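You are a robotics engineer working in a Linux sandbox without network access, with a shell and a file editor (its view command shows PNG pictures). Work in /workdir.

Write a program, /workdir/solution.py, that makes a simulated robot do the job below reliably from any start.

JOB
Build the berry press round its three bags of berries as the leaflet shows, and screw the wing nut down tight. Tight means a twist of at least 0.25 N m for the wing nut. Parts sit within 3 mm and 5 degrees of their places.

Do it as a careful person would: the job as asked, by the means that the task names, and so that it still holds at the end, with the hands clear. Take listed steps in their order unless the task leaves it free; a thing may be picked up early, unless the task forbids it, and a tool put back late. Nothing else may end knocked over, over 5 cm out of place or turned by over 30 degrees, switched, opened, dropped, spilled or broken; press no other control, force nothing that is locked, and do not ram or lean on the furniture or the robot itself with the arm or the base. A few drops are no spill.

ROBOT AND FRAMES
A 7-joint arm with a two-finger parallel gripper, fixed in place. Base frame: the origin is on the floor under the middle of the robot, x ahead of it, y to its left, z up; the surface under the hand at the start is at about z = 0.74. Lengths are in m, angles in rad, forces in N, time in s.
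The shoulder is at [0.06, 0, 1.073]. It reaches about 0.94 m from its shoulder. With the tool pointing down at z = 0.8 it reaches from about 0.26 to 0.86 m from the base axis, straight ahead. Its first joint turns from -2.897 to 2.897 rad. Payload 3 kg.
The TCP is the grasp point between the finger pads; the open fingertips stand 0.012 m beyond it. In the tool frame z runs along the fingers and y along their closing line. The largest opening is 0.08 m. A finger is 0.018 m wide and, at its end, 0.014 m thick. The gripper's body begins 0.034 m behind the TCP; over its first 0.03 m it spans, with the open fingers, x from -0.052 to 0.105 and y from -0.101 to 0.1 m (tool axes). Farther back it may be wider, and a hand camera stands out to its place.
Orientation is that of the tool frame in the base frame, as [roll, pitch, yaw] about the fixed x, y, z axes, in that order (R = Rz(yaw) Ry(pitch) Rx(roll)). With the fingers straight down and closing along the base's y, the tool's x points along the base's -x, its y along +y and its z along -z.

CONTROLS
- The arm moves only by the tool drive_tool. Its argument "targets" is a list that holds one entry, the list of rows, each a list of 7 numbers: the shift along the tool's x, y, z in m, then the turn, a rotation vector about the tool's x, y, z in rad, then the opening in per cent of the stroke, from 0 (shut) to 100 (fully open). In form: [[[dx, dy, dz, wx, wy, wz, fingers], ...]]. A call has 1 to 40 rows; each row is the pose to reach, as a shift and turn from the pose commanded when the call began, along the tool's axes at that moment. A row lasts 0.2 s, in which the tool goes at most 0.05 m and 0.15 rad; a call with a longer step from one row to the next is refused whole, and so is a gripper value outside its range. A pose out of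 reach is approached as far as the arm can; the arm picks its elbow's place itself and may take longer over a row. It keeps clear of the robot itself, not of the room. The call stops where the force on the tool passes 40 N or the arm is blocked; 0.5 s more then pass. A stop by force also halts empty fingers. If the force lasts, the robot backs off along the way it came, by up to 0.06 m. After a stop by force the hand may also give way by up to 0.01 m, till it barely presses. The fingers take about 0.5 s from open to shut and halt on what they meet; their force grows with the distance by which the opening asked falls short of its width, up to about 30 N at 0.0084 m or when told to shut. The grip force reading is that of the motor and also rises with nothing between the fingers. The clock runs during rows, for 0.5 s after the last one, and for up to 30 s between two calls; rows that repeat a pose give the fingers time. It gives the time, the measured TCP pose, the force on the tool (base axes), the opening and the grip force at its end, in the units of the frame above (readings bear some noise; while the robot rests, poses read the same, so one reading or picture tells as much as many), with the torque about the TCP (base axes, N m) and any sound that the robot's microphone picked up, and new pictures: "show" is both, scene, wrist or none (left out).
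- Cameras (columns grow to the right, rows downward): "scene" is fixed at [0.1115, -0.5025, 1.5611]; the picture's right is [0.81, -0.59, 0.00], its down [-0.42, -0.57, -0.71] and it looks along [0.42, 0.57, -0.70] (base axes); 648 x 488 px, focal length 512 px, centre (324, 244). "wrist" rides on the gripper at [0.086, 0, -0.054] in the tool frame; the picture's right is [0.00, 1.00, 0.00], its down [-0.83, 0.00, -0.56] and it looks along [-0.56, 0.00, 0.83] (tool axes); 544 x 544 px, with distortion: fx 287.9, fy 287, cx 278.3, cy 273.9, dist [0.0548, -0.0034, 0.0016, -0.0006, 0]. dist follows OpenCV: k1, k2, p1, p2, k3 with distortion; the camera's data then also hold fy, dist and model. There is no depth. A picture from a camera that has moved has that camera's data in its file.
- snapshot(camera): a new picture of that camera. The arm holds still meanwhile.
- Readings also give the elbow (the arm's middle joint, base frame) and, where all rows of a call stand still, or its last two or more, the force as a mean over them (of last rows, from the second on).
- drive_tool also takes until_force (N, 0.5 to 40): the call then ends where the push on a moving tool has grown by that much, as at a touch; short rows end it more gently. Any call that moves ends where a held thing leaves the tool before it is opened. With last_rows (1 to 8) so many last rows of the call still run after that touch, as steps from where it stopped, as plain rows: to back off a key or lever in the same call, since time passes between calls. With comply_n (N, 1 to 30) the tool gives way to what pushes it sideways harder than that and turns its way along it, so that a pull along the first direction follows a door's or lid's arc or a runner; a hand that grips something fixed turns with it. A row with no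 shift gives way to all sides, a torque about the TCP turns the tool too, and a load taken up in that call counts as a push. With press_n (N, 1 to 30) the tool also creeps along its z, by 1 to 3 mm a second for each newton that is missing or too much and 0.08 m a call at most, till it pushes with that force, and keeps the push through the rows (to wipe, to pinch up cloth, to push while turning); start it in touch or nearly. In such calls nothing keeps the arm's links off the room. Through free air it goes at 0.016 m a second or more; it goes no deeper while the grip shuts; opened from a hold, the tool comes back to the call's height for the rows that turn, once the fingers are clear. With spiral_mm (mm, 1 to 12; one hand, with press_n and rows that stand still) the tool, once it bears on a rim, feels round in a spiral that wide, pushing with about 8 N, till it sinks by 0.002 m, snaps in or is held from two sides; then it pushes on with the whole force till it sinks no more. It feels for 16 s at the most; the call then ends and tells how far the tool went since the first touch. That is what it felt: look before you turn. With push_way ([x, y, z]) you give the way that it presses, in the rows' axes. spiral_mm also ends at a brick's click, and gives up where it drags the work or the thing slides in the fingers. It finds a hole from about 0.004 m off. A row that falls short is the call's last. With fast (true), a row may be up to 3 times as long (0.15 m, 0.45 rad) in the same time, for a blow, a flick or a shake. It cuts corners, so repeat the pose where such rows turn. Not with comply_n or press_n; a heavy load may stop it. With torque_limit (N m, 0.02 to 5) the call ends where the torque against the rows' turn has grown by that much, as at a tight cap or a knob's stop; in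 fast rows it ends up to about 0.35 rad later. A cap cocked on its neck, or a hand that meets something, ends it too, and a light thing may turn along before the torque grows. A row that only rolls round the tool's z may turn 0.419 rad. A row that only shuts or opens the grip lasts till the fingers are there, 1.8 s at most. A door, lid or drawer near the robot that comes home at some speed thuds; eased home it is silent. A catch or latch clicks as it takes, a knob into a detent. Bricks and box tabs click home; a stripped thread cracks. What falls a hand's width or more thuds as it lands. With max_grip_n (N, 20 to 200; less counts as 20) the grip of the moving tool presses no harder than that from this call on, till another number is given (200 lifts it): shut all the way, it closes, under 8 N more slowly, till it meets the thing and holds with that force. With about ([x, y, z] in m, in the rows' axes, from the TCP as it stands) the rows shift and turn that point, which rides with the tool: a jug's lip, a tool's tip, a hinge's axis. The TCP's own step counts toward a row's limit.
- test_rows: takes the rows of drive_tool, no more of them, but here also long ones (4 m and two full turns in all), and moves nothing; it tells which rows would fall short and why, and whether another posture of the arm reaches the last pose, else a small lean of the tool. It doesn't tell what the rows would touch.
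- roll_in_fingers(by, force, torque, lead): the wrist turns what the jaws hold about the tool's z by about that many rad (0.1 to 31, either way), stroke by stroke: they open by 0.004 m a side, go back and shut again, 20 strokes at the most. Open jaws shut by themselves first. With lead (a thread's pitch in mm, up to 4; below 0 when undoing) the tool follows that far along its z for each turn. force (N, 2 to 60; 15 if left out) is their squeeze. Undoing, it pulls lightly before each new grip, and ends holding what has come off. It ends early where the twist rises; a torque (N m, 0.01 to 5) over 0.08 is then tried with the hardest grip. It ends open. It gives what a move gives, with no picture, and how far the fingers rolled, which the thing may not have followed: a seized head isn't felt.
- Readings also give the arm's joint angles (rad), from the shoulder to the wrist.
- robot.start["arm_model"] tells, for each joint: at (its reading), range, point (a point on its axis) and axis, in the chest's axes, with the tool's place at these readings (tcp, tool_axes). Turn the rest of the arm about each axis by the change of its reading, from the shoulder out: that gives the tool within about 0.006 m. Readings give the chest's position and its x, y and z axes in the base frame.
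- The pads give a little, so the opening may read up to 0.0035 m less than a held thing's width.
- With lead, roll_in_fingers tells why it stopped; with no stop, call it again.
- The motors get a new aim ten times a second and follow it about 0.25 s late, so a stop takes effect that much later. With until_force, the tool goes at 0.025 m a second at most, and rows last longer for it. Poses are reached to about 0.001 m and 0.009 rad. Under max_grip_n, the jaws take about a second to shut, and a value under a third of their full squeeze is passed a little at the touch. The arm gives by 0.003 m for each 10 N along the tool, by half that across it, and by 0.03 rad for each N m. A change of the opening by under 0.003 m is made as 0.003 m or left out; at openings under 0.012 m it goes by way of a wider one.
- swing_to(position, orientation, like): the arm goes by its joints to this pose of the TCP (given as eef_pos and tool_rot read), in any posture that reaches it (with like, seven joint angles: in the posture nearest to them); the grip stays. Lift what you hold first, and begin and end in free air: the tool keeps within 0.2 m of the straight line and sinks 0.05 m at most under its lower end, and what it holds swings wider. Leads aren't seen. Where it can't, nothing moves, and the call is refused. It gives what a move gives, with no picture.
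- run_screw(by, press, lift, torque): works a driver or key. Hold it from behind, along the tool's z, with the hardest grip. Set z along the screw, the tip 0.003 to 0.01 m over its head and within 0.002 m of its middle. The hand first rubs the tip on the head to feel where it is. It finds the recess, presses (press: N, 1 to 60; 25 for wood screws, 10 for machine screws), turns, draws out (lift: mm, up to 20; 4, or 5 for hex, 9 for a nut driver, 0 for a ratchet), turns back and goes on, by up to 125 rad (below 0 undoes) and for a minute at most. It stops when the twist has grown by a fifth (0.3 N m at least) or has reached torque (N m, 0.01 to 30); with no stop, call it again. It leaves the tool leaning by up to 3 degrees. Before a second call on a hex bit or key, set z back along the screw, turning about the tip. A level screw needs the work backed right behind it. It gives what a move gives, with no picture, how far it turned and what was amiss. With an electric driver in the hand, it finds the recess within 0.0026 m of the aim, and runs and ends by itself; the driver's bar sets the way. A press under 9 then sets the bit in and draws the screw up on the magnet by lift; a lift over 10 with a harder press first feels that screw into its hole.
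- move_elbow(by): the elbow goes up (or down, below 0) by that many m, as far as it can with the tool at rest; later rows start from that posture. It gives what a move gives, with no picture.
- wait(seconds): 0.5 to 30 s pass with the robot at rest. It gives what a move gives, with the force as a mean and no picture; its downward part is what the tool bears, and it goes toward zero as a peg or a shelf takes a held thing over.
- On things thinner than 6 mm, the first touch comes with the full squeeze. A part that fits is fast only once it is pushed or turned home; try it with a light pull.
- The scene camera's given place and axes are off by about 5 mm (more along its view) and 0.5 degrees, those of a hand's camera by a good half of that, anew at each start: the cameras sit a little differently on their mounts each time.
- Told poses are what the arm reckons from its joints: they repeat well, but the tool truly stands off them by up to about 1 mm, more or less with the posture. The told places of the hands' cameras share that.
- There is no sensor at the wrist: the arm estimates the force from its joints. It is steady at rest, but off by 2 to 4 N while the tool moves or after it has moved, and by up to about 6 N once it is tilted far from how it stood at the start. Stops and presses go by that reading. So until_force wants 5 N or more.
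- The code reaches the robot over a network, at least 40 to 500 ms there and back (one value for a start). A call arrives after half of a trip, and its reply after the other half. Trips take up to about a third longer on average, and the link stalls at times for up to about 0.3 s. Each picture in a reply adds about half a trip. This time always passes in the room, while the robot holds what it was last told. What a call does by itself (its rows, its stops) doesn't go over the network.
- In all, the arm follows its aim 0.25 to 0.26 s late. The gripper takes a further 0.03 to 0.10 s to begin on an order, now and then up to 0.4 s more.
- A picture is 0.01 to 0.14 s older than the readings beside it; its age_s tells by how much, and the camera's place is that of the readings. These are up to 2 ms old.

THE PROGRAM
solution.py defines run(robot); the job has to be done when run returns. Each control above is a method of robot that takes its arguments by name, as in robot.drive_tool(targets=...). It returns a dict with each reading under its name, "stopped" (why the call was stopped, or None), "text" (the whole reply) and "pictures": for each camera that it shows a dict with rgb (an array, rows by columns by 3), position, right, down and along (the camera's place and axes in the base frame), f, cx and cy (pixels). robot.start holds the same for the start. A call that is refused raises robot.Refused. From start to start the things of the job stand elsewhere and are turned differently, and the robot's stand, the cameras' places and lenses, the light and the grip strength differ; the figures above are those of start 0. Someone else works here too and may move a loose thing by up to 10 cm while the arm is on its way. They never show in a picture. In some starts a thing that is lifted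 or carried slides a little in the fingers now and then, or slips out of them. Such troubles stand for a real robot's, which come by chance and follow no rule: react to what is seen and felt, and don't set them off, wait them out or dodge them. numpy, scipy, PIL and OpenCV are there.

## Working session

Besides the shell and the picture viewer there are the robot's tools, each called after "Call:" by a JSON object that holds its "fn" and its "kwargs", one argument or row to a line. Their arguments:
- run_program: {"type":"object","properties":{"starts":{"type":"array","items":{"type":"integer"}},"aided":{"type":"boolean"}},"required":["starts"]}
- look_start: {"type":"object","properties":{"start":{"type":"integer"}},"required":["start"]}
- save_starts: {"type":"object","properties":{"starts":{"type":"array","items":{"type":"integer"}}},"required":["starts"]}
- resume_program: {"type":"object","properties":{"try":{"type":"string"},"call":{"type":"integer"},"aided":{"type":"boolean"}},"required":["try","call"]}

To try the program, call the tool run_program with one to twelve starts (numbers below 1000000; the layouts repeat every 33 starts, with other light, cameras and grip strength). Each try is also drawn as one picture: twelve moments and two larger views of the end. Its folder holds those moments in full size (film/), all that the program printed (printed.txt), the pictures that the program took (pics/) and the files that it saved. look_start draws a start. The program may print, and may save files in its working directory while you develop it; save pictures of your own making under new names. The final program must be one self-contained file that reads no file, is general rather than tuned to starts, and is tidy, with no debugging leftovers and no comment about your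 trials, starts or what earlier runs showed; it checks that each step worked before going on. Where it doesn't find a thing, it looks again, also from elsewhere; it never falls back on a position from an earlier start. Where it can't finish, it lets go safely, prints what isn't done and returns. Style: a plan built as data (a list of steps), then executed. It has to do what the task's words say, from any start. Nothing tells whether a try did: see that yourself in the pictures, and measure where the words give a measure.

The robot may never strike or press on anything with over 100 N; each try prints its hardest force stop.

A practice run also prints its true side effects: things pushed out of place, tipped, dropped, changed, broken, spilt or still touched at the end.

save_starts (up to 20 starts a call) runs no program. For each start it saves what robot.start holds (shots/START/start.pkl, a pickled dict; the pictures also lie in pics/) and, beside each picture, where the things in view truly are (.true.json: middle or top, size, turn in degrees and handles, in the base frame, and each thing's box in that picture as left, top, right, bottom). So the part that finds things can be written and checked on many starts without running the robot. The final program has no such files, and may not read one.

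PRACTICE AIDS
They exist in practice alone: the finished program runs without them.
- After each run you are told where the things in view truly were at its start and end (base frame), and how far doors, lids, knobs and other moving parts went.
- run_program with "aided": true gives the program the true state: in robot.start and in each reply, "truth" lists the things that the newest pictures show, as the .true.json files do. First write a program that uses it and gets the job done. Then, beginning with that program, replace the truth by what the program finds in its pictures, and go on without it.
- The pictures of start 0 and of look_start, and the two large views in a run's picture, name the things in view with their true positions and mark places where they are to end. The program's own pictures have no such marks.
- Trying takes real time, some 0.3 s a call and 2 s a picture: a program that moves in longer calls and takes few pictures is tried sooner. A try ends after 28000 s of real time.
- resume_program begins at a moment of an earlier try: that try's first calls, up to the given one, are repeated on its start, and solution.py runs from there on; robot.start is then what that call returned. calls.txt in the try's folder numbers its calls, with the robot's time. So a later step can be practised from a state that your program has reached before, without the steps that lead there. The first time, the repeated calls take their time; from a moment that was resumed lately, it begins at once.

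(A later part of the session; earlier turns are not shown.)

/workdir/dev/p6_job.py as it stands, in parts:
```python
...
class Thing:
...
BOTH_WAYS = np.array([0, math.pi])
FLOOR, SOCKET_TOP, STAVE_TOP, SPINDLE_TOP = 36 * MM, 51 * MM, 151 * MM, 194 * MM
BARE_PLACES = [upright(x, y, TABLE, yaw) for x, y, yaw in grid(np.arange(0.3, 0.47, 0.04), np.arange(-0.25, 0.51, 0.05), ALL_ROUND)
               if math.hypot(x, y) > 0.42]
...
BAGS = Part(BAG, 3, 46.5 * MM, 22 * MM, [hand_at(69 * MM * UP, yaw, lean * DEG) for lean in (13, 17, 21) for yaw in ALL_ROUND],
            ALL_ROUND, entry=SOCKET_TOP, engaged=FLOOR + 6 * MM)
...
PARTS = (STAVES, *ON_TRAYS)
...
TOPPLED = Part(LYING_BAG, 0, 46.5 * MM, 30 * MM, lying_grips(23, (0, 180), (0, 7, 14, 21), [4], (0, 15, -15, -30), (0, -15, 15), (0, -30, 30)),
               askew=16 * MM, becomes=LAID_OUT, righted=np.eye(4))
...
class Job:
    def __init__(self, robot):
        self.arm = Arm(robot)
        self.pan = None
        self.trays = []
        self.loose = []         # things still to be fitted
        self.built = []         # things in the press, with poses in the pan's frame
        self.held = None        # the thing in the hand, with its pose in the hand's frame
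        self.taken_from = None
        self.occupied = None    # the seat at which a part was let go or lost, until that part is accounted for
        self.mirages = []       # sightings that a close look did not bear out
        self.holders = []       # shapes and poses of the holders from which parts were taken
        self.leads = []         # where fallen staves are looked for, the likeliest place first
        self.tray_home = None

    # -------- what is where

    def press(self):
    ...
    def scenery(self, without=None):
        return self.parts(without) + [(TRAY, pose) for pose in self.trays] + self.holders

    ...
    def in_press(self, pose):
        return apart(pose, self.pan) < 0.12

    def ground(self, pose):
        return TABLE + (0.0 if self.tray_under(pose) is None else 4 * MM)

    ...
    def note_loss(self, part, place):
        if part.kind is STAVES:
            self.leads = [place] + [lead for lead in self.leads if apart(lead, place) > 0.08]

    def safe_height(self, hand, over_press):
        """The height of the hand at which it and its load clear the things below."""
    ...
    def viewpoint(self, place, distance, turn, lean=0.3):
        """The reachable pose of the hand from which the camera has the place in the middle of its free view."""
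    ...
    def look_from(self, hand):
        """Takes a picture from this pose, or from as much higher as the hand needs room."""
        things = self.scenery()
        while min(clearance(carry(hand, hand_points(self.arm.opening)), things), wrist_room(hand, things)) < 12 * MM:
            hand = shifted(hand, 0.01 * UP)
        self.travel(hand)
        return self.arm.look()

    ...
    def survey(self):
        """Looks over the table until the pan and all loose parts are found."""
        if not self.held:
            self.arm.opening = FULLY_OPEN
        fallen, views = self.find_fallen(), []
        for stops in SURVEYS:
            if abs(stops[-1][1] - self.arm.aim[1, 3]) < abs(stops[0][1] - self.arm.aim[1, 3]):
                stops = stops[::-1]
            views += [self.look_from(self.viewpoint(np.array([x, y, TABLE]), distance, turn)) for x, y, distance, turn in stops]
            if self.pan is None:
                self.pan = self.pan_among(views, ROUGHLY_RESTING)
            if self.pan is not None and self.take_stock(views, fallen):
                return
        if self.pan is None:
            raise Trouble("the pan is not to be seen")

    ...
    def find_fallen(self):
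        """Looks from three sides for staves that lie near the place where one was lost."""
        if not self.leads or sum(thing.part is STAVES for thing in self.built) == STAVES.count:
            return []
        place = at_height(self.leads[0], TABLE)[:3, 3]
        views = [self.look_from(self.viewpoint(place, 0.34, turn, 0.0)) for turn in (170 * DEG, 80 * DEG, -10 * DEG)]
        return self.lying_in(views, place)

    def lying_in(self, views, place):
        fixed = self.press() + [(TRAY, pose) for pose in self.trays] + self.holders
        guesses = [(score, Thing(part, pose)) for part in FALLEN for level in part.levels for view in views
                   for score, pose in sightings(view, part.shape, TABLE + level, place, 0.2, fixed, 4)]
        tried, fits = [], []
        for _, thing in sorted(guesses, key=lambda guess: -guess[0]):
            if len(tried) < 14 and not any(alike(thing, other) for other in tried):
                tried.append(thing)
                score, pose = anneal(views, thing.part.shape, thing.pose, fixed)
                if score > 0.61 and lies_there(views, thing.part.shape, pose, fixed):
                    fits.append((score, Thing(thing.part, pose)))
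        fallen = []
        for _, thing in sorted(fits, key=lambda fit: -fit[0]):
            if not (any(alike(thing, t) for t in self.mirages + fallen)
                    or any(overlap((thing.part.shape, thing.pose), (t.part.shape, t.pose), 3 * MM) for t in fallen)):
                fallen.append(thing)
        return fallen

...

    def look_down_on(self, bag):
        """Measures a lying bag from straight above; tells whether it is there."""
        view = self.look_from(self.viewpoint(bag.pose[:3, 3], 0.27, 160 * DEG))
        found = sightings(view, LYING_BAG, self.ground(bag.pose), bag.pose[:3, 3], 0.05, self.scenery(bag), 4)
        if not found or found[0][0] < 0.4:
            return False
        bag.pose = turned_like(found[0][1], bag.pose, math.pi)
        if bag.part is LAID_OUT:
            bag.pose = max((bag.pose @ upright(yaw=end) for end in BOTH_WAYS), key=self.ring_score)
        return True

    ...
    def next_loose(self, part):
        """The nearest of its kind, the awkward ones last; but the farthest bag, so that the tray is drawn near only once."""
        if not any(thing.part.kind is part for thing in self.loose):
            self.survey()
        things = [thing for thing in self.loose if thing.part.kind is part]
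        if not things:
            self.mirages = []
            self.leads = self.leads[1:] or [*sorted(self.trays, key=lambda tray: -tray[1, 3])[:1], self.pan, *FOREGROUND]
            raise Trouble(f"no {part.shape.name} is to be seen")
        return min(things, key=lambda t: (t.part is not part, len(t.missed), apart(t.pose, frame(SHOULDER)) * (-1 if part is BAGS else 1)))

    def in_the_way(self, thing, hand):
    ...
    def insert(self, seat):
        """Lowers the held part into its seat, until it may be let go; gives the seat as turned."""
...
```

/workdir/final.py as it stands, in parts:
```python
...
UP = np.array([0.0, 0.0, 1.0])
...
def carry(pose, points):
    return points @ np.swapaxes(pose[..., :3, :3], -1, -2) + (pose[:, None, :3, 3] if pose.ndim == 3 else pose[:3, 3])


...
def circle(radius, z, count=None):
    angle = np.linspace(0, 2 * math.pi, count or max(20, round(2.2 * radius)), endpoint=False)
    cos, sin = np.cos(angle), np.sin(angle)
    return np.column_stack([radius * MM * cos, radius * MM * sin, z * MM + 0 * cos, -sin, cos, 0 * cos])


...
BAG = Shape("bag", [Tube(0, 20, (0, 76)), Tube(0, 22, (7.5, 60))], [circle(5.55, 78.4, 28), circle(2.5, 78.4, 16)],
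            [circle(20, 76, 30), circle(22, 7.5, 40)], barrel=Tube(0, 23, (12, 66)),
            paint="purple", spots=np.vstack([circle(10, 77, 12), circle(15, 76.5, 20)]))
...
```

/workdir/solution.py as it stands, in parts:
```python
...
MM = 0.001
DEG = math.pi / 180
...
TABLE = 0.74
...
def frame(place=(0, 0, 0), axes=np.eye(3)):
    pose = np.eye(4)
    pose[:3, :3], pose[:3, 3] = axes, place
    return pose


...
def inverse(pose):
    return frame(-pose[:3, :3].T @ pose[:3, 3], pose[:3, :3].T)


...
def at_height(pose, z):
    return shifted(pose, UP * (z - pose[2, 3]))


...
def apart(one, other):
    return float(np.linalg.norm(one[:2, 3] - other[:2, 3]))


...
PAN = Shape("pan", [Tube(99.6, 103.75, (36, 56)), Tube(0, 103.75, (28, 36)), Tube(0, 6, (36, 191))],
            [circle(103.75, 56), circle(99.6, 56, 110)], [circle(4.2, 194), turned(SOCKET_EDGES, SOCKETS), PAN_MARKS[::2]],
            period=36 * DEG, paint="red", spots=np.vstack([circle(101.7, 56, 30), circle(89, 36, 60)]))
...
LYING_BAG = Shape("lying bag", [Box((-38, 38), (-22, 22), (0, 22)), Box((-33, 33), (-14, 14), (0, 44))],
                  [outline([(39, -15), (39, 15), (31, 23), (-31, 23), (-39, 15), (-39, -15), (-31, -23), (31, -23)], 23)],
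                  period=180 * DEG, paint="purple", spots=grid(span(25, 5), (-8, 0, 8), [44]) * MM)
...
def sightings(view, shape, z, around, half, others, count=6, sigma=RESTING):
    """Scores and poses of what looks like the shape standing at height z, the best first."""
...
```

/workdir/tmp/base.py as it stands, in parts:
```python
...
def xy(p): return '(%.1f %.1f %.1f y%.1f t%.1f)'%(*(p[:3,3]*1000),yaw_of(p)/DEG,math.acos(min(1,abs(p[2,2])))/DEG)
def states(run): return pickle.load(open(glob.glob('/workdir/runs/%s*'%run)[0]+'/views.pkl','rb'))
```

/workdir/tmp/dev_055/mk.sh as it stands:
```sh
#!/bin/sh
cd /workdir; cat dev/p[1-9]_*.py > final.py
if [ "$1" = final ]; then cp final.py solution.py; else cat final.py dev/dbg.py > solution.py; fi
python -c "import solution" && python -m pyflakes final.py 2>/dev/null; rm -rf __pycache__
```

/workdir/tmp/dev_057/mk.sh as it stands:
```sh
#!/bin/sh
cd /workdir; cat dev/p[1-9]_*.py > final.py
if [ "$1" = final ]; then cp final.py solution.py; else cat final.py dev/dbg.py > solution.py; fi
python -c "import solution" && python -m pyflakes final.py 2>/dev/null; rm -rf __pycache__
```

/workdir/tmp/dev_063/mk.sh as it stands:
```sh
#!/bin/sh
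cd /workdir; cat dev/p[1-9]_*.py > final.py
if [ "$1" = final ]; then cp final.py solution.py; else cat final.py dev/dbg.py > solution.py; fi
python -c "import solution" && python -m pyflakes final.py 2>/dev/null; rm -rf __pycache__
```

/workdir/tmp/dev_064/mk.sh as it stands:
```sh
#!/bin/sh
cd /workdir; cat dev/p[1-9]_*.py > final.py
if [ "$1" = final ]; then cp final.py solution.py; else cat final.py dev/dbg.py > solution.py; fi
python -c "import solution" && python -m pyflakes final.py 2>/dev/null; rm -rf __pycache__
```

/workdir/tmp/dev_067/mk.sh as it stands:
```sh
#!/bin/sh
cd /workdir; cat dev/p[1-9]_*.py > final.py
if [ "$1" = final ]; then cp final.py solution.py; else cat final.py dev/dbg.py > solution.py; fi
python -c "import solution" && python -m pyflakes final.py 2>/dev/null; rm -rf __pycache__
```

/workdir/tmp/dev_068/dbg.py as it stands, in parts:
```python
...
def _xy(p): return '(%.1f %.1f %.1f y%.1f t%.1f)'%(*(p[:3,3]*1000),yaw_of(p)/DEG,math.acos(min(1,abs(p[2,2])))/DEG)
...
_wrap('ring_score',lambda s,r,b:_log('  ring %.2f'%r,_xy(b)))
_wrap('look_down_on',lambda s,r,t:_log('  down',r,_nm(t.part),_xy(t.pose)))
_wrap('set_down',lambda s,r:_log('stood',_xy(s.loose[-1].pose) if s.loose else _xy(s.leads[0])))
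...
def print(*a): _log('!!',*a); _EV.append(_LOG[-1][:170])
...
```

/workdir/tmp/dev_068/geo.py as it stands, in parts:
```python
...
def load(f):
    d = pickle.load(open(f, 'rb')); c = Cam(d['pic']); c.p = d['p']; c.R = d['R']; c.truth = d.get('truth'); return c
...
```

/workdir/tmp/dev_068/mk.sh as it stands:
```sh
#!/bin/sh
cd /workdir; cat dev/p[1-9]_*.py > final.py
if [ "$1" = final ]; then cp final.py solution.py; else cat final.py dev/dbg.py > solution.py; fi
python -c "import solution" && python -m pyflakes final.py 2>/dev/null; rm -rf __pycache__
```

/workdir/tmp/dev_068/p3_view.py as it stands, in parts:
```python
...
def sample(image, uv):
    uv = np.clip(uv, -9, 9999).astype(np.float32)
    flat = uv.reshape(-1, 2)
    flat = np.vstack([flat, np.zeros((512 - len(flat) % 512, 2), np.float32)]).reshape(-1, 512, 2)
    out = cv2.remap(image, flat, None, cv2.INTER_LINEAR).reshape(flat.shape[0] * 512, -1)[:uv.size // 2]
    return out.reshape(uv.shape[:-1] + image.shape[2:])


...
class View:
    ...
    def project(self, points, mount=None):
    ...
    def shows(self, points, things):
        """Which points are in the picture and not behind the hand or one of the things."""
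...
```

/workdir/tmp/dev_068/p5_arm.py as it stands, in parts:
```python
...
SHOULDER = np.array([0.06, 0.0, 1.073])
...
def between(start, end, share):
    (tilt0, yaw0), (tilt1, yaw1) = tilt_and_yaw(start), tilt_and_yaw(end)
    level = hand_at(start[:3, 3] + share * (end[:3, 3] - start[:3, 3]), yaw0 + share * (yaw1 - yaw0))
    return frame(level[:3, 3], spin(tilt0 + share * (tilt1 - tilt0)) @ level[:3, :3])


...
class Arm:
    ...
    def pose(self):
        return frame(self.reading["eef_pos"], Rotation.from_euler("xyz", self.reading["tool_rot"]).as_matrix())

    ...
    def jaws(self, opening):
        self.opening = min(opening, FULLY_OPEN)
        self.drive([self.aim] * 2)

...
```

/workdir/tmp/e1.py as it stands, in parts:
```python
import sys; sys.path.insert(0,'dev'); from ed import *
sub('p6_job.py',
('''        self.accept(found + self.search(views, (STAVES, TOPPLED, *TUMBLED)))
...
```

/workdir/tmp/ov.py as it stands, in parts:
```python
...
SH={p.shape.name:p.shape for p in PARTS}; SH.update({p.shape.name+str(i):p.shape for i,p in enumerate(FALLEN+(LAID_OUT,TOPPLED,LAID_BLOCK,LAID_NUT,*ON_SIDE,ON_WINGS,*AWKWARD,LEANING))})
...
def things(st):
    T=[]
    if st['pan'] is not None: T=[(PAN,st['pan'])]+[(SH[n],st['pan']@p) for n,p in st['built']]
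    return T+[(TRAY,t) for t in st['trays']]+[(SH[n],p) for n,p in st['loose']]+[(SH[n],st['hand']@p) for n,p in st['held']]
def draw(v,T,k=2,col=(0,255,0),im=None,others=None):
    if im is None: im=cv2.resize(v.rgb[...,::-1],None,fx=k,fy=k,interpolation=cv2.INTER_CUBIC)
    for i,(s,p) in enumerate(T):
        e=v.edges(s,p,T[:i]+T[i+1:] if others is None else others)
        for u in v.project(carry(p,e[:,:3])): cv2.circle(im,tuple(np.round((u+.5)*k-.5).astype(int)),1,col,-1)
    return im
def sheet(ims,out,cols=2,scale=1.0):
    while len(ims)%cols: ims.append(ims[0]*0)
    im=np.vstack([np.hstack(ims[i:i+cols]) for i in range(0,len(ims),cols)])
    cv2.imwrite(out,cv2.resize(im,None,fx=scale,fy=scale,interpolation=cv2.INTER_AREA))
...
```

View /workdir/tmp/o.png

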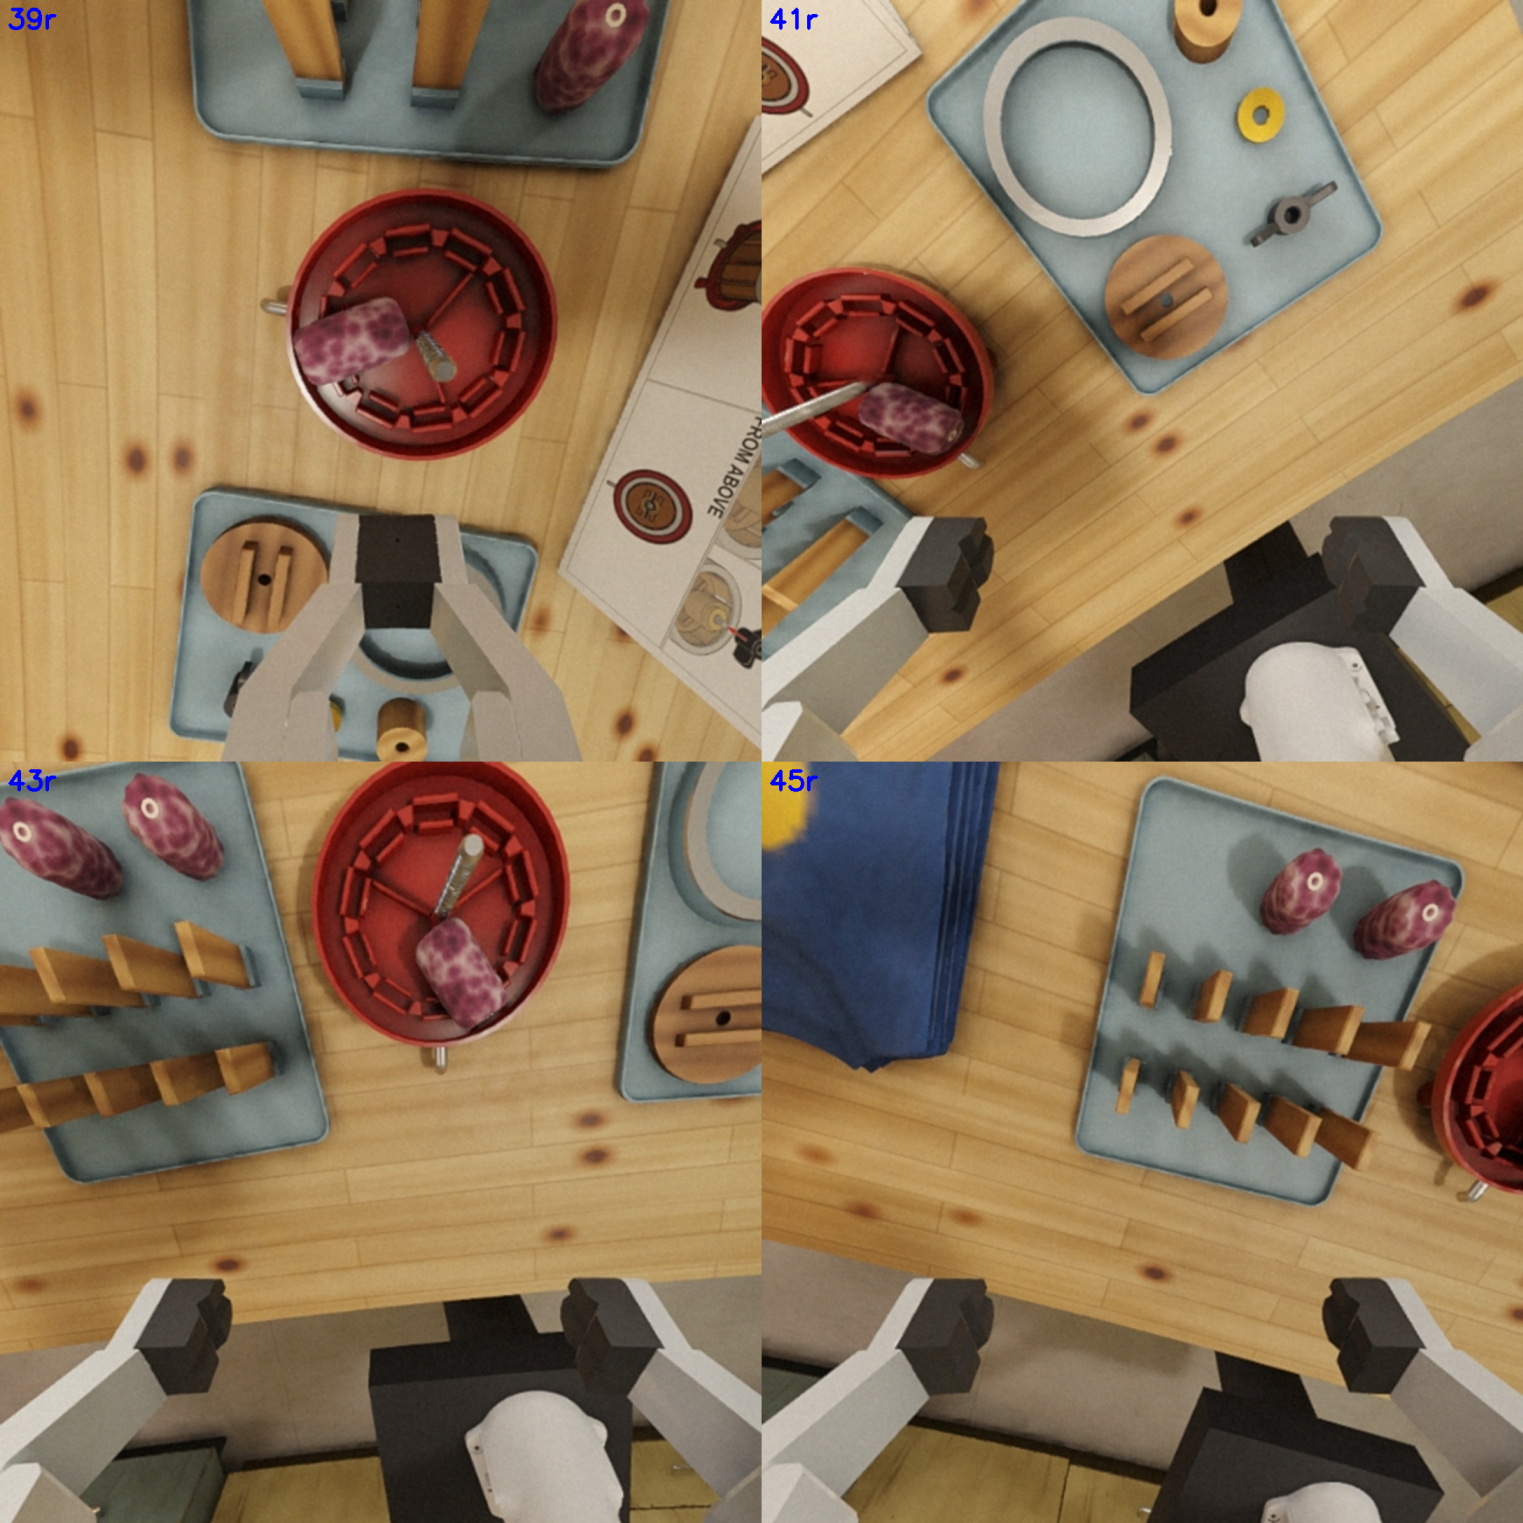

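```bash
cd /workdir && cat dev/p4_find.py
```

```text
# ---------------------------------------------------------------- finding parts

RESTING = (0.01, 0.01, 1e-5, 1e-5, 1e-5, 0.1)
ROUGHLY_RESTING = (0.01, 0.01, 0.004, 0.004, 0.004, 0.1)
ANYHOW = (0.01, 0.01, 0.01, 0.1, 0.1, 0.1)
UNROLLED = (0.01, 0.01, 0.01, 1e-5, 0.1, 0.1)
SHIFTS = grid(span(7 * MM, MM), span(7 * MM, MM), span(8 * MM, 2 * MM), [0], [0], span(1.5 * DEG, 1.5 * DEG))


def sweep(view, shape, z, around, half, count):
    """The likeliest poses of the shape standing at height z, from its top outline alone."""
    level = z + shape.top[:, 2].mean()
    size = float(np.abs(shape.top[:, :2]).max()) * 1.1
    pitch = max(0.7 * MM, (view.eye[2] - level) / view.focal[0], (half + size) / 260, size / 60)
    axis = span(half + size, pitch)
    places = np.dstack([*np.meshgrid(axis + around[0], axis + around[1]), np.full((len(axis), len(axis)), level)])
    uv = view.project(places)
    field = edge_field(sample(view.tone, uv), 1.0) * (sample(view.free, uv) > 0.99)[..., None]
    yaws = np.arange(0, shape.period, min(1.8 * pitch / size, 7.5 * DEG)) if shape.angular else [0.0]
    reach = round(1.45 * size / pitch)
    maps = []
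    for yaw in yaws:
        top = turned(shape.top, [yaw])
        kernel = np.zeros((2 * reach + 1, 2 * reach + 1, 2), np.float32)
        cells = np.round(top[:, :2] / pitch).astype(int) + reach
        np.add.at(kernel, (cells[:, 1], cells[:, 0]), doubled(top[:, 3:5]) / len(top))
        maps.append(sum(cv2.filter2D(field[..., k], -1, kernel[..., k], borderType=cv2.BORDER_CONSTANT) for k in (0, 1)))
    best, which = np.max(maps, 0), np.argmax(maps, 0)
    peaks = (best == cv2.dilate(best, np.ones((7, 7)))) & (best > 0.12) & (np.abs(places[..., :2] - around[:2]).max(-1) < half)
    cells = np.argwhere(peaks)[np.argsort(-best[peaks])][:count]
    return [upright(*places[i, j, :2], z, yaws[which[i, j]]) for i, j in cells]


def spout_scores(view, pan, others):
    """How well the ribs and the spout fit for each of the turns that leave the sockets alike."""
    poses = [pan @ upright(yaw=angle) for angle in SOCKETS]
    return np.array([view.scores(PAN_MARKS[view.shows(carry(pose, PAN_MARKS[:, :3]), [(PAN, pose), *others])], pose, view.sharp)
                     for pose in poses])


def sightings(view, shape, z, around, half, others, count=6, sigma=RESTING):
    """Scores and poses of what looks like the shape standing at height z, the best first."""
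    likely = [pose for pose in sweep(view, shape, z, around, half, 12 * count)
              if clearance(carry(pose, shape.hull[::4]), others) > -6 * MM and view.painted(shape, pose, others)]
    if shape.angular:
        likely.sort(key=lambda pose: -view.scores(view.edges(shape, pose, []), pose, view.soft + view.sharp))
    found = []
    for pose in likely[:count]:
        if shape.period and not shape.angular:
            poses = pose @ step_of(np.outer(np.arange(0, shape.period, 1.5 * DEG), [0, 0, 0, 0, 0, 1]))
            pose = poses[np.argmax(view.scores(shape.edges, poses, view.sharp + view.soft))]
        pose, score = refine([view], shape, pose, others, sigma)
        if shape is PAN:
            pose, score = track(view, shape, pose, others, SHIFTS, sigma)
            pose, score = refine([view], shape, pose @ upright(yaw=SOCKETS[np.argmax(spout_scores(view, pose, others))]), others, sigma)
        if view.painted(shape, pose, others):
            in_sight = view.shows(carry(pose, shape.top[:, :3]), others).mean()
            found.append((score * min(1.0, in_sight / 0.6), pose))
    return sorted(found, key=lambda sighting: -sighting[0])


def track(view, shape, pose, others, offsets, sigma, pivot=None):
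    """Fits a shape that is near the given pose, beginning from the best of a set of offsets."""
    pivot = frame(pose[:3, 3]) if pivot is None else pivot
    edges = view.edges(shape, pose, others)
    if len(edges) < 12:
        return pose, 0.0
    edges = edges[::max(1, len(edges) // 110)]
    scores = view.scores(edges, pivot @ step_of(offsets) @ inverse(pivot) @ pose, view.soft + view.sharp)
    cost = 0.02 * np.linalg.norm(offsets / np.array(sigma), axis=1)
    fits = [refine([view], shape, pose, others, sigma, pivot, start) for start in (np.zeros(6), offsets[np.argmax(scores - cost)])]
    return fits[1] if fits[1][1] > fits[0][1] + 0.03 else fits[0]


def calibrate(views, poses, mount):
    """The camera's true seat on the hand and the pan's pose, from views of the pan with a fit each."""
    guess = at_height(upright(*np.mean([pose[:3, 3] for pose in poses], 0), yaw_of(poses[-1])), TABLE)
    sigma = np.array([2 * MM] * 3 + [0.003] * 3 + [0.02, 0.02, 1e-6, 0.1])
    values = np.zeros(10)
    for reach in (2.0, 2.0, 1.5, 1.5):
        edges = [view.edges(PAN, pose, []) for view, pose in zip(views, poses)]
        snapped = [view.snap(seen, pose, reach) for view, seen, pose in zip(views, edges, poses)]

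        def misfit(x):
            seat, pan = mount @ step_of(x[:6]), guess @ upright(*x[6:])
            return np.concatenate([((view.project(carry(pan, seen[:, :3]), seat) - found) * normal).sum(1)
                                   for view, seen, (found, normal, _) in zip(views, edges, snapped)])

        for slack in (4.0, reach / 3):
            values = descend(misfit, np.concatenate([weight for *_, weight in snapped]) / 4, values, sigma, slack)
        poses = [guess @ upright(*values[6:])] * len(views)
        for view in views:
            view.mount = mount @ step_of(values[:6])
    return views[0].mount, poses[0]


def triangulate(views, shape, pose, others):
    """Fits a shape, as sighted in the last view, to all views: at any height and a little tilted."""
    middle = carry(pose, shape.top[:, :3].mean(0))
    ray = (views[-1].eye - middle) / np.linalg.norm(views[-1].eye - middle)
    poses = np.array([shifted(pose, ray * nearer) for nearer in span(24 * MM, MM)])
    scores = sum(view.scores(view.edges(shape, pose, others), poses, view.soft + view.sharp) for view in views)
    pose = poses[np.argmax(scores)]
    pivot = frame(carry(pose, shape.top[:, :3].mean(0)))
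    return refine(views, shape, pose, others, ANYHOW, pivot, reaches=(4.0, 3.0, 2.0, 1.5))[::-1]


def anneal(views, shape, pose, others):
    """Fits a stave that may lie at any slant, by drawing poses ever closer to the best ones so far; it seldom lies rolled."""
    draw, spread = np.random.default_rng(0), np.array([10 * MM, 8 * MM, 12 * MM, 0.25, 0.25, 0.08])
    local = frame(-shape.top[:, :3].mean(0))
    pivot, best = pose @ inverse(local), np.zeros((1, 6))
    fields = [edge_field(view.tone, 5.0) * view.free[..., None] + view.soft for view in views]
    for share in (1.0, 0.6, 0.4, 0.3, 0.2, 0.14, 0.1, 0.06, 0.04):
        offsets = best[draw.integers(len(best), size=2000)] + share * spread * draw.normal(size=(2000, 6))
        edges = [view.edges(shape, pivot @ step_of(best[0]) @ local, others)[::2] for view in views]
        scores = sum(view.scores(seen, pivot @ step_of(offsets) @ local, field if share > 0.15 else view.soft)
                     for view, seen, field in zip(views, edges, fields) if len(seen))
        best = offsets[np.argsort(-scores)[:40]]
    fits = []
    for start in (pivot, pivot @ step_of(best[0])):
        level = start @ step_of([0, 0, 0, -math.atan2(start[2, 1], start[2, 2]), 0, 0])
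        fits += [refine(views, shape, at @ local, others, sigma, at)[::-1] for at, sigma in ((start, ANYHOW), (level, UNROLLED))]
    return max(fits, key=lambda fit: fit[0] - 0.2 * abs(fit[1][2, 1]) + 0.1 * lies_there(views, shape, fit[1], others))


def lies_there(views, shape, pose, others):
    """Whether a stave can lie in this pose, and has its colour and both its ends in the pictures."""
    if tilt_of(pose) > 50 * DEG or carry(pose, shape.hull)[:, 2].min() < TABLE - 3 * MM:
        return False
    ends = [shape.top[shape.top[:, 0] * side > 56 * MM] for side in (1, -1)]
    return (not any(overlap((shape, pose), other, 3 * MM) for other in others)
            and sum(view.painted(shape, pose, others) for view in views) >= 2
            and all(max(view.scores(end, pose, view.sharp + view.soft) for view in views) > 0.3 for end in ends))


def swung_to_foot(view, pose):
    """Swings a held stave about the pads until its near face ends at the first step in colour down that face."""
    side = math.copysign(17 * MM, carry(inverse(pose), view.eye)[0])
    swings = span(4 * DEG, 0.1 * DEG)
    poses = view.hand @ step_of(np.outer(swings, [0, 0, 0, 0, 1, 0])) @ inverse(view.hand) @ pose
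    uv = view.project(carry(poses, grid([side], span(3 * MM, MM), [2.5 * MM])))
    if uv[0, 0, 1] < uv[-1, 0, 1]:
        poses, uv = poses[::-1], uv[::-1]
    steps = np.linalg.norm(sample(view.tone, uv + [0, 1.5]) - sample(view.tone, uv - [0, 1.5]), axis=2).mean(1)
    first = np.argmax(steps > 0.12)
    return poses[first + np.argmax(steps[first:first + 12])] if first else pose
```

```bash
cd /workdir && export OMP_NUM_THREADS=1 && cat tmp/ov.py | head -40; cat > tmp/lb.py <<'E'
exec(open('/workdir/tmp/base.py').read())
import inspect
print([k for k in globals() if k in ('load','mkview','getview','view_of')])
E
python tmp/lb.py; grep -n "def painted" -A 22 dev/p3_view.py; grep -n "purple" dev/p3_view.py
```

```text
# ov.py run out n1 n2 ... : overlays of the job's belief on pictures
import sys,glob,pickle,json
sys.path.insert(0,'/workdir')
exec(open('/workdir/final.py').read())
SH={p.shape.name:p.shape for p in PARTS}; SH.update({p.shape.name+str(i):p.shape for i,p in enumerate(FALLEN+(LAID_OUT,TOPPLED,LAID_BLOCK,LAID_NUT,*ON_SIDE,ON_WINGS,*AWKWARD,LEANING))})
def load(run,n):
    d=glob.glob('/workdir/runs/%s*'%run)[0]
    V=pickle.load(open(d+'/views.pkl','rb')); pics=sorted(glob.glob(d+'/pics/*_wrist.png'),key=lambda f:int(f.split('/')[-1].split('_')[0]))
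    off=len(pics)-len(V); i=[v['n'] for v in V].index(n); st=V[i]; f=pics[i+off]
    pic=json.load(open(f[:-3]+'json')); pic['rgb']=cv2.imread(f)[...,::-1].copy()
    return View(pic,st['hand'],st['mount'],st['gap']),st
def things(st):
    T=[]
    if st['pan'] is not None: T=[(PAN,st['pan'])]+[(SH[n],st['pan']@p) for n,p in st['built']]
    return T+[(TRAY,t) for t in st['trays']]+[(SH[n],p) for n,p in st['loose']]+[(SH[n],st['hand']@p) for n,p in st['held']]
def draw(v,T,k=2,col=(0,255,0),im=None,others=None):
    if im is None: im=cv2.resize(v.rgb[...,::-1],None,fx=k,fy=k,interpolation=cv2.INTER_CUBIC)
    for i,(s,p) in enumerate(T):
        e=v.edges(s,p,T[:i]+T[i+1:] if others is None else others)
        for u in v.project(carry(p,e[:,:3])): cv2.circle(im,tuple(np.round((u+.5)*k-.5).astype(int)),1,col,-1)
    return im
def sheet(ims,out,cols=2,scale=1.0):
    while len(ims)%cols: ims.append(ims[0]*0)
    im=np.vstack([np.hstack(ims[i:i+cols]) for i in range(0,len(ims),cols)])
    cv2.imwrite(out,cv2.resize(im,None,fx=scale,fy=scale,interpolation=cv2.INTER_AREA))
if __name__=='__main__':
    ims=[]
    for n in sys.argv[3:]:
        raw=n.endswith('r'); v,st=load(sys.argv[1],int(n.rstrip('r'))); im=draw(v,[] if raw else things(st)); cv2.putText(im,n,(10,40),0,1.3,(255,0,0),3); ims.append(im)
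    sheet(ims,sys.argv[2],2 if len(ims)<5 else 3,0.7 if len(ims)<5 else 0.5)
['load']
84:    def painted(self, shape, pose, others):
85-        """Whether the picture has the shape's colour where the shape would be."""
86-        if shape.paint is None:
87-            return True
88-        spots = carry(pose, shape.spots + 0.2 * MM * UP)
89-        spots = spots[self.shows(spots, [(shape, pose), *others])]
90-        if not len(spots):
91-            return False
92-        red, green, blue = sample(self.tone, self.project(spots)).T
93-        glare = np.minimum(red, blue) > math.log(245)
94-        return np.mean(PAINTS[shape.paint](red - green, blue - green) | glare) >= 0.4
95-
96-    def trace(self, edges, poses):
97-        uv = self.project(carry(poses, edges[:, :3]))
98-        return uv, self.project(carry(poses, edges[:, :3] + 1e-4 * edges[:, 3:])) - uv
99-
100-    def scores(self, edges, poses, field):
101-        uv, way = self.trace(edges, poses)
102-        return (sample(field, uv) * doubled(way)).sum(-1).sum(-1) / max(len(edges), 1)
103-
104-    def snap(self, edges, pose, reach):
105-        """Moves each edge point across its edge to the nearest strong step in colour."""
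106-        uv, way = self.trace(edges, pose)
5:    "purple": lambda r, b: (r > 0.15) & (b > -0.1),
```

```bash
cd /workdir && export OMP_NUM_THREADS=1 && dev/mk.sh final && cat > tmp/lb.py <<'E'
exec(open('/workdir/tmp/base.py').read())
ims=[]
for n in (39,41,43):
    v,st=load('067_start187',n)
    for lv in (36,41,48):
        f=sightings(v,LYING_BAG,TABLE+lv*MM,st['pan'][:3,3],0.1,[(PAN,st['pan'])],4)
        print(n,lv,[('%.2f'%s,xy(p)) for s,p in f[:3]])
        if lv==41: ims.append(draw(v,[(LYING_BAG,p) for s,p in f[:1]],others=[]))
sheet(ims,'tmp/o.png',3,0.5)
# false positives: survey views over the pan in other runs
import os
cnt=0
for d in sorted(glob.glob('runs/067_start*'))+sorted(glob.glob('runs/066_start*'))[:4]:
    run=os.path.basename(d)
    if run=='067_start187' or not os.path.exists(d+'/views.pkl'): continue
    V=states(run)
    for st in V:
        if st['pan'] is None or st['held'] or len(st['built'])>2 or st['n']<17: continue
        eye=(st['hand']@st['mount'])
        if apart(eye,st['pan'])>0.2 or eye[2,3]<TABLE+0.3: continue
        v,_=load(run,st['n'])
        T=[(PAN,st['pan'])]+[(SH[n],st['pan']@p) for n,p in st['built']]
        f=sightings(v,LYING_BAG,TABLE+41*MM,st['pan'][:3,3],0.1,T,4); cnt+=1
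        if f: print(run,st['n'],len(st['built']),[('%.2f'%s,xy(p)) for s,p in f[:2]])
print(cnt)
E
python tmp/lb.py; cp tmp/solution_068.py solution.py
```

```text
39 36 [('0.49', '(653.0 71.6 776.0 y26.8 t0.0)'), ('0.41', '(642.0 65.9 776.0 y29.3 t0.0)'), ('0.38', '(672.2 51.6 776.0 y0.1 t0.0)')]
39 41 [('0.51', '(652.4 71.8 781.0 y26.7 t0.0)'), ('0.48', '(643.3 66.5 781.0 y28.3 t0.0)'), ('0.41', '(685.6 104.0 781.0 y60.6 t0.0)')]
39 48 [('0.61', '(652.4 71.6 788.0 y28.5 t0.0)'), ('0.48', '(645.0 67.8 788.0 y28.0 t0.0)'), ('0.40', '(675.8 65.4 788.0 y122.1 t0.0)')]
41 36 [('0.74', '(649.7 71.6 776.0 y22.8 t0.0)'), ('0.57', '(627.9 80.2 776.0 y89.0 t0.0)'), ('0.56', '(639.9 60.2 776.0 y136.3 t0.0)')]
41 41 [('0.74', '(649.6 68.4 781.0 y22.7 t0.0)'), ('0.56', '(627.7 76.4 781.0 y89.3 t0.0)'), ('0.54', '(638.7 57.7 781.0 y136.7 t0.0)')]
41 48 [('0.73', '(649.7 64.1 788.0 y22.8 t0.0)'), ('0.69', '(641.4 60.6 788.0 y22.4 t0.0)'), ('0.58', '(627.1 72.6 788.0 y91.1 t0.0)')]
43 36 [('0.63', '(658.2 65.9 776.0 y30.7 t0.0)'), ('0.50', '(676.5 60.2 776.0 y107.3 t0.0)'), ('0.44', '(628.0 71.6 776.0 y91.2 t0.0)')]
43 41 [('0.65', '(657.3 66.7 781.0 y31.2 t0.0)'), ('0.52', '(675.2 61.2 781.0 y112.6 t0.0)'), ('0.47', '(645.1 59.5 781.0 y30.5 t0.0)')]
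43 48 [('0.69', '(655.4 68.2 788.0 y29.8 t0.0)'), ('0.52', '(645.2 61.8 788.0 y28.3 t0.0)'), ('0.52', '(674.9 62.0 788.0 y114.5 t0.0)')]
067_start185 29 0 [('0.50', '(510.9 214.7 781.0 y93.9 t0.0)'), ('0.47', '(645.0 266.9 781.0 y131.6 t0.0)')]
067_start189 29 0 [('0.55', '(535.2 212.5 781.0 y94.6 t0.0)'), ('0.52', '(681.5 234.9 781.0 y102.8 t0.0)')]
067_start190 31 0 [('0.39', '(559.9 123.5 781.0 y155.5 t0.0)'), ('0.38', '(553.5 125.5 781.0 y147.9 t0.0)')]
067_start190 53 0 [('0.47', '(552.3 213.9 781.0 y32.9 t0.0)'), ('0.46', '(554.9 209.7 781.0 y19.0 t0.0)')]
067_start190 67 0 [('0.54', '(577.1 216.4 781.0 y165.5 t0.0)'), ('0.51', '(565.7 217.5 781.0 y-0.7 t0.0)')]
067_start190 71 1 [('0.39', '(558.5 125.0 781.0 y159.9 t0.0)'), ('0.36', '(581.2 139.0 781.0 y90.1 t0.0)')]
067_start193 31 0 [('0.45', '(608.7 118.2 781.0 y160.2 t0.0)'), ('0.44', '(585.7 206.2 781.0 y36.8 t0.0)')]
067_start193 109 1 [('0.47', '(628.9 222.1 781.0 y5.1 t0.0)'), ('0.42', '(586.5 207.4 781.0 y35.4 t0.0)')]
8
```

```bash
cd /workdir && export OMP_NUM_THREADS=1 && sed -n 1,45p dev/p3_view.py; cat > tmp/col.py <<'E'
exec(open('/workdir/tmp/base.py').read())
import os
def col(v,shape,pose,others,spots=None):
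    sp=carry(pose,(shape.spots if spots is None else spots)+0.2*MM*UP); sp=sp[v.shows(sp,[(shape,pose),*others])]
    if len(sp)<5: return None
    r,g,b=sample(v.tone,v.project(sp)).T
    return np.column_stack([r-g,b-g])
fl=np.vstack([circle(r,41,30)[:,:3] for r in (20,35,50,70,88)])
side=np.vstack([circle(23.3,z,24)[:,:3] for z in (20,30,40,50,60)])
for d in sorted(glob.glob('runs/06[4-7]_start*'))[:60]:
    run=os.path.basename(d)
    if not os.path.exists(d+'/views.pkl'): continue
    V=states(run); P=[];B=[]
    try:
      for st in V[:40]:
        if st['pan'] is None: continue
        if not st['built'] and not st['held'] and st['n']<17 and st['n']>8 and len(P)<2:
            v,_=load(run,st['n']); c=col(v,PAN,st['pan'],[],fl)
            if c is not None: P.append(c)
        bags=[p for n,p in st['loose'] if n=='bag']
        if bags and len(B)<2 and st['n']>17 and not st['held']:
            v,_=load(run,st['n'])
            for p in bags:
                c=col(v,BAG,p,things(st),np.vstack([BAG.spots,side]))
                if c is not None and len(c)>30: B.append(c)
    except Exception as e: print(run,e); continue
    if P and B:
        P=np.vstack(P);B=np.vstack(B); q=lambda X:'r %5.2f %5.2f %5.2f b %5.2f %5.2f %5.2f'%(*np.percentile(X[:,0],[20,50,80]),*np.percentile(X[:,1],[20,50,80]))
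        f=lambda X:np.mean((X[:,0]>0.15)&(X[:,1]>0.25*X[:,0]-0.1))
        print(run,'pan',q(P),'%.2f'%f(P),'| bag',q(B),'%.2f'%f(B))
E
python tmp/col.py
```

```text
# ---------------------------------------------------------------- pictures

PAINTS = {  # by the logarithms of red over green and blue over green
    "red": lambda r, b: (r + b > 0.15) & (b < 0.08),
    "purple": lambda r, b: (r > 0.15) & (b > -0.1),
    "wood": lambda r, b: (r - b > 0.17) & (b < -0.03) & (b > -0.85),
    "brass": lambda r, b: (r < 0.58) & (b < -0.06),
    "iron": lambda r, b: (abs(r) < 0.33) & (abs(b) < 0.26),
    "slate": lambda r, b: r - b < 0.24,
}


def sample(image, uv):
    uv = np.clip(uv, -9, 9999).astype(np.float32)
    flat = uv.reshape(-1, 2)
    flat = np.vstack([flat, np.zeros((512 - len(flat) % 512, 2), np.float32)]).reshape(-1, 512, 2)
    out = cv2.remap(image, flat, None, cv2.INTER_LINEAR).reshape(flat.shape[0] * 512, -1)[:uv.size // 2]
    return out.reshape(uv.shape[:-1] + image.shape[2:])


def edge_field(tone, blur):
    """Per pixel, the doubled angle of the colour gradient, scaled to at most 1 by its strength."""
    tone = cv2.GaussianBlur(tone, (0, 0), blur)
    gx, gy = (cv2.Sobel(tone, cv2.CV_32F, *order, scale=blur / 8) for order in ((1, 0), (0, 1)))
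    xx, yy, xy = (gx * gx).sum(2), (gy * gy).sum(2), (gx * gy).sum(2)
    return np.dstack([xx - yy, 2 * xy]) / (xx + yy + 0.035 ** 2)[..., None]


def doubled(way):
    """What edge_field shows across an edge that runs this way."""
    x, y = way[..., 0], way[..., 1]
    return np.stack([y * y - x * x, -2 * x * y], -1) / (x * x + y * y + 1e-18)[..., None]


class View:
    """One wrist picture, with the pose of the hand that took it."""

    def __init__(self, picture, hand, mount, gap):
        self.rgb, self.hand, self.mount = picture["rgb"], hand, mount
        self.focal = np.array([picture["f"], picture.get("fy", picture["f"])], float)
        self.centre = np.array([picture["cx"], picture["cy"]], float)
        self.dist = picture.get("dist", [0.0] * 5)
        self.tone = np.log(self.rgb.astype(np.float32) + 20)
        self.free = np.zeros(self.rgb.shape[:2], np.float32)
        self.free[4:-4, 4:-4] = 1
067_start185 pan r  0.74  0.90  0.97 b -0.15 -0.12 -0.10 0.00 | bag r  0.16  0.37  0.49 b -0.02  0.03  0.07 0.66
067_start186 pan r  0.71  0.86  0.95 b -0.14 -0.12 -0.10 0.01 | bag r -0.06  0.38  0.50 b -0.04  0.00  0.06 0.47
067_start187 pan r  0.77  0.91  0.99 b -0.17 -0.15 -0.12 0.00 | bag r  0.03  0.30  0.51 b -0.03 -0.00  0.07 0.51
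067_start188 pan r  0.72  0.86  0.95 b -0.13 -0.11 -0.08 0.00 | bag r  0.31  0.42  0.52 b -0.02  0.02  0.07 0.68
067_start189 pan r  0.70  0.87  0.94 b -0.08 -0.06 -0.04 0.03 | bag r  0.09  0.34  0.46 b  0.05  0.08  0.12 0.77
067_start190 pan r  0.71  0.91  0.96 b -0.15 -0.13 -0.11 0.00 | bag r  0.22  0.37  0.47 b -0.01  0.03  0.07 0.68
067_start191 pan r  0.71  0.91  0.97 b -0.12 -0.11 -0.08 0.00 | bag r  0.17  0.38  0.49 b -0.00  0.04  0.10 0.74
067_start192 pan r  0.78  0.92  1.01 b -0.15 -0.13 -0.11 0.00 | bag r  0.27  0.40  0.52 b -0.03  0.05  0.10 0.72
067_start193 pan r  0.70  0.85  0.94 b -0.12 -0.09 -0.06 0.02 | bag r  0.17  0.34  0.46 b  0.01  0.05  0.10 0.76
067_start194 pan r  0.82  0.94  1.01 b -0.15 -0.12 -0.10 0.00 | bag r  0.22  0.38  0.50 b -0.01  0.06  0.13 0.76
067_start195 pan r  0.70  0.88  0.94 b -0.09 -0.07 -0.04 0.04 | bag r  0.17  0.36  0.49 b  0.04  0.07  0.14 0.76
067_start196 pan r  0.76  0.87  0.96 b -0.13 -0.10 -0.07 0.02 | bag r  0.09  0.27  0.45 b -0.01  0.01  0.08 0.62
```

```bash
cd /workdir && cat > tmp/e2.py <<'E'
import sys; sys.path.insert(0,'dev'); from ed import *
sub('p3_view.py',('''    "purple": lambda r, b: (r > 0.15) & (b > -0.1),''','''    "purple": lambda r, b: (r > 0.15) & (b > -0.1) & (r - 3 * b < 0.9),'''))
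sub('p6_job.py',
('''FLOOR, SOCKET_TOP, STAVE_TOP, SPINDLE_TOP = 36 * MM, 51 * MM, 151 * MM, 194 * MM
''','''FLOOR, RIB_TOP, SOCKET_TOP, STAVE_TOP, SPINDLE_TOP = 36 * MM, 44.5 * MM, 51 * MM, 151 * MM, 194 * MM
'''),
('''        self.tray_home = None

    # -------- what is where
''','''        self.pan_in_doubt = False       # a bag was lost over the pan and may lie in it
        self.tray_home = None

    # -------- what is where
'''),
('''            self.leads = [place] + [lead for lead in self.leads if apart(lead, place) > 0.08]
''','''            self.leads = [place] + [lead for lead in self.leads if apart(lead, place) > 0.08]
        self.pan_in_doubt |= part.kind is BAGS and apart(place, self.pan) < 0.16
'''),
('''        fallen, views = self.find_fallen(), []
''','''        fallen, views = self.find_fallen() + self.find_in_pan(), []
'''),
('''    def lying_in(self, views, place):
''','''    def find_in_pan(self):
        """Looks for a bag that has toppled in the pan."""
        bag = Thing(TOPPLED, self.pan)
        self.pan_in_doubt = self.pan_in_doubt and self.look_down_on(bag, 0.1)
        return [bag] if self.pan_in_doubt else []

    def lying_in(self, views, place):
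'''),
('''    def look_down_on(self, bag):
        """Measures a lying bag from straight above; tells whether it is there."""
        view = self.look_from(self.viewpoint(bag.pose[:3, 3], 0.27, 160 * DEG))
        found = sightings(view, LYING_BAG, self.ground(bag.pose), bag.pose[:3, 3], 0.05, self.scenery(bag), 4)
''','''    def look_down_on(self, bag, half=0.05):
        """Measures a lying bag from straight above; tells whether it is there."""
        level = TABLE + RIB_TOP if self.in_press(bag.pose) else self.ground(bag.pose)
        view = self.look_from(self.viewpoint(at_height(bag.pose, level)[:3, 3], 0.27, 160 * DEG))
        found = sightings(view, LYING_BAG, level, bag.pose[:3, 3], half, self.scenery(bag), 4)
'''),
('''        """The nearest of its kind, the awkward ones last; but the farthest bag, so that the tray is drawn near only once."""
''','''        """The nearest of its kind, one in the pan first and awkward ones last; but the farthest bag, so that the tray is drawn near only once."""
'''),
('''        return min(things, key=lambda t: (t.part is not part, len(t.missed), apart(t.pose, frame(SHOULDER)) * (-1 if part is BAGS else 1)))
''','''        return min(things, key=lambda t: (t.pose[2, 3] < TABLE + FLOOR, t.part is not part, len(t.missed),
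                                          apart(t.pose, frame(SHOULDER)) * (-1 if part is BAGS else 1)))
'''))
E
python tmp/e2.py
sed -i "s/_wrap('look_down_on',lambda s,r,t:/_wrap('look_down_on',lambda s,r,t,*a:/" dev/dbg.py
cat > tmp/overdrop.py <<'E'

# drops over the press: _OVER=(chance per carry by name, most drops)
_drive3=Arm.drive; _O=dict(rng=None,thing=None,left=None,count=0)
def _drive4(s,poses,**o):
    j=_JOB[0]
    if j and j.held and j.held.part in PARTS and j.pan is not None and s.opening==0.0 and not o.get('press_n') and len(poses):
        if _O['rng'] is None: _O['rng']=np.random.default_rng(int(abs(j.pan[0,3])*1e7))
        r=_O['rng']
        if _O['thing'] is not j.held:
            _O['thing']=j.held; _O['left']=None
            if _O['count']<_OVER[1] and r.random()<_OVER[0].get(j.held.part.shape.name,0): _O['left']=r.uniform(0.0,0.17)
        if _O['left'] is not None:
            at=s.aim
            for k,p in enumerate(poses):
                d=np.linalg.norm(p[:3,3]-at[:3,3]) if apart(p@j.held.pose,j.pan)<0.1 else 0.0
                if d>=_O['left'] and d>0:
                    _drive3(s,list(poses[:k])+[between(at,p,_O['left']/d)]); _O['left']=None; _O['count']+=1
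                    s.opening=j.held.part.width+0.005; _drive3(s,[s.aim]*2); s.jaws(0.0)
                    print('DROP',j.held.part.shape.name,_xy(inverse(j.pan)@s.pose@j.held.pose))
                    return _drive3(s,poses[k:]) if s.gap>j.held.part.width-5*MM else 'dropped'
                _O['left']-=d; at=p
    return _drive3(s,poses,**o)
Arm.drive=_drive4
E
dev/mk.sh; cat tmp/overdrop.py >> solution.py; echo '_OVER=(dict(bag=0.6),2); _STOP="stand stave 1 "' >> solution.py; python -c "import ast;ast.parse(open('solution.py').read())"; grep -n "def drive" -A 22 dev/p5_arm.py
```

```text
93:    def drive(self, poses, **options):
94-        """Sends poses as rows; tells why the arm stopped short, or None."""
95-        for first in range(0, len(poses), 40):
96-            batch = poses[first:first + 40]
97-            steps = [inverse(self.aim) @ pose for pose in batch]
98-            rows = [[*map(float, step[:3, 3]), *map(float, Rotation.from_matrix(step[:3, :3]).as_rotvec()),
99-                     100 * self.opening / FULLY_OPEN] for step in steps]
100-            try:
101-                self.reading = self.robot.drive_tool(targets=[rows], **options)
102-            except self.robot.Refused as refusal:
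103-                raise Trouble(f"a move was refused: {refusal}") from None
104-            if self.reading["stopped"]:
105-                self.aim = self.pose
106-                return self.reading["stopped"]
107-            self.aim = at_height(batch[-1], self.pose[2, 3]) if "press_n" in options else batch[-1]
108-        return None
109-
110-    def settle(self):
111-        """In free air the hand is where it was told to be: corrects the reckoning of that aim."""
112-        strayed = np.linalg.norm(self.pose[:3, 3] - self.aim[:3, 3]) > 2 * MM or angle_between(self.pose, self.aim) > 0.025
113-        self.aim = between(self.aim, self.pose, 1.0 if strayed else 0.25)
114-
115-    def move(self, *targets, step=0.045, rest=1, **options):
```

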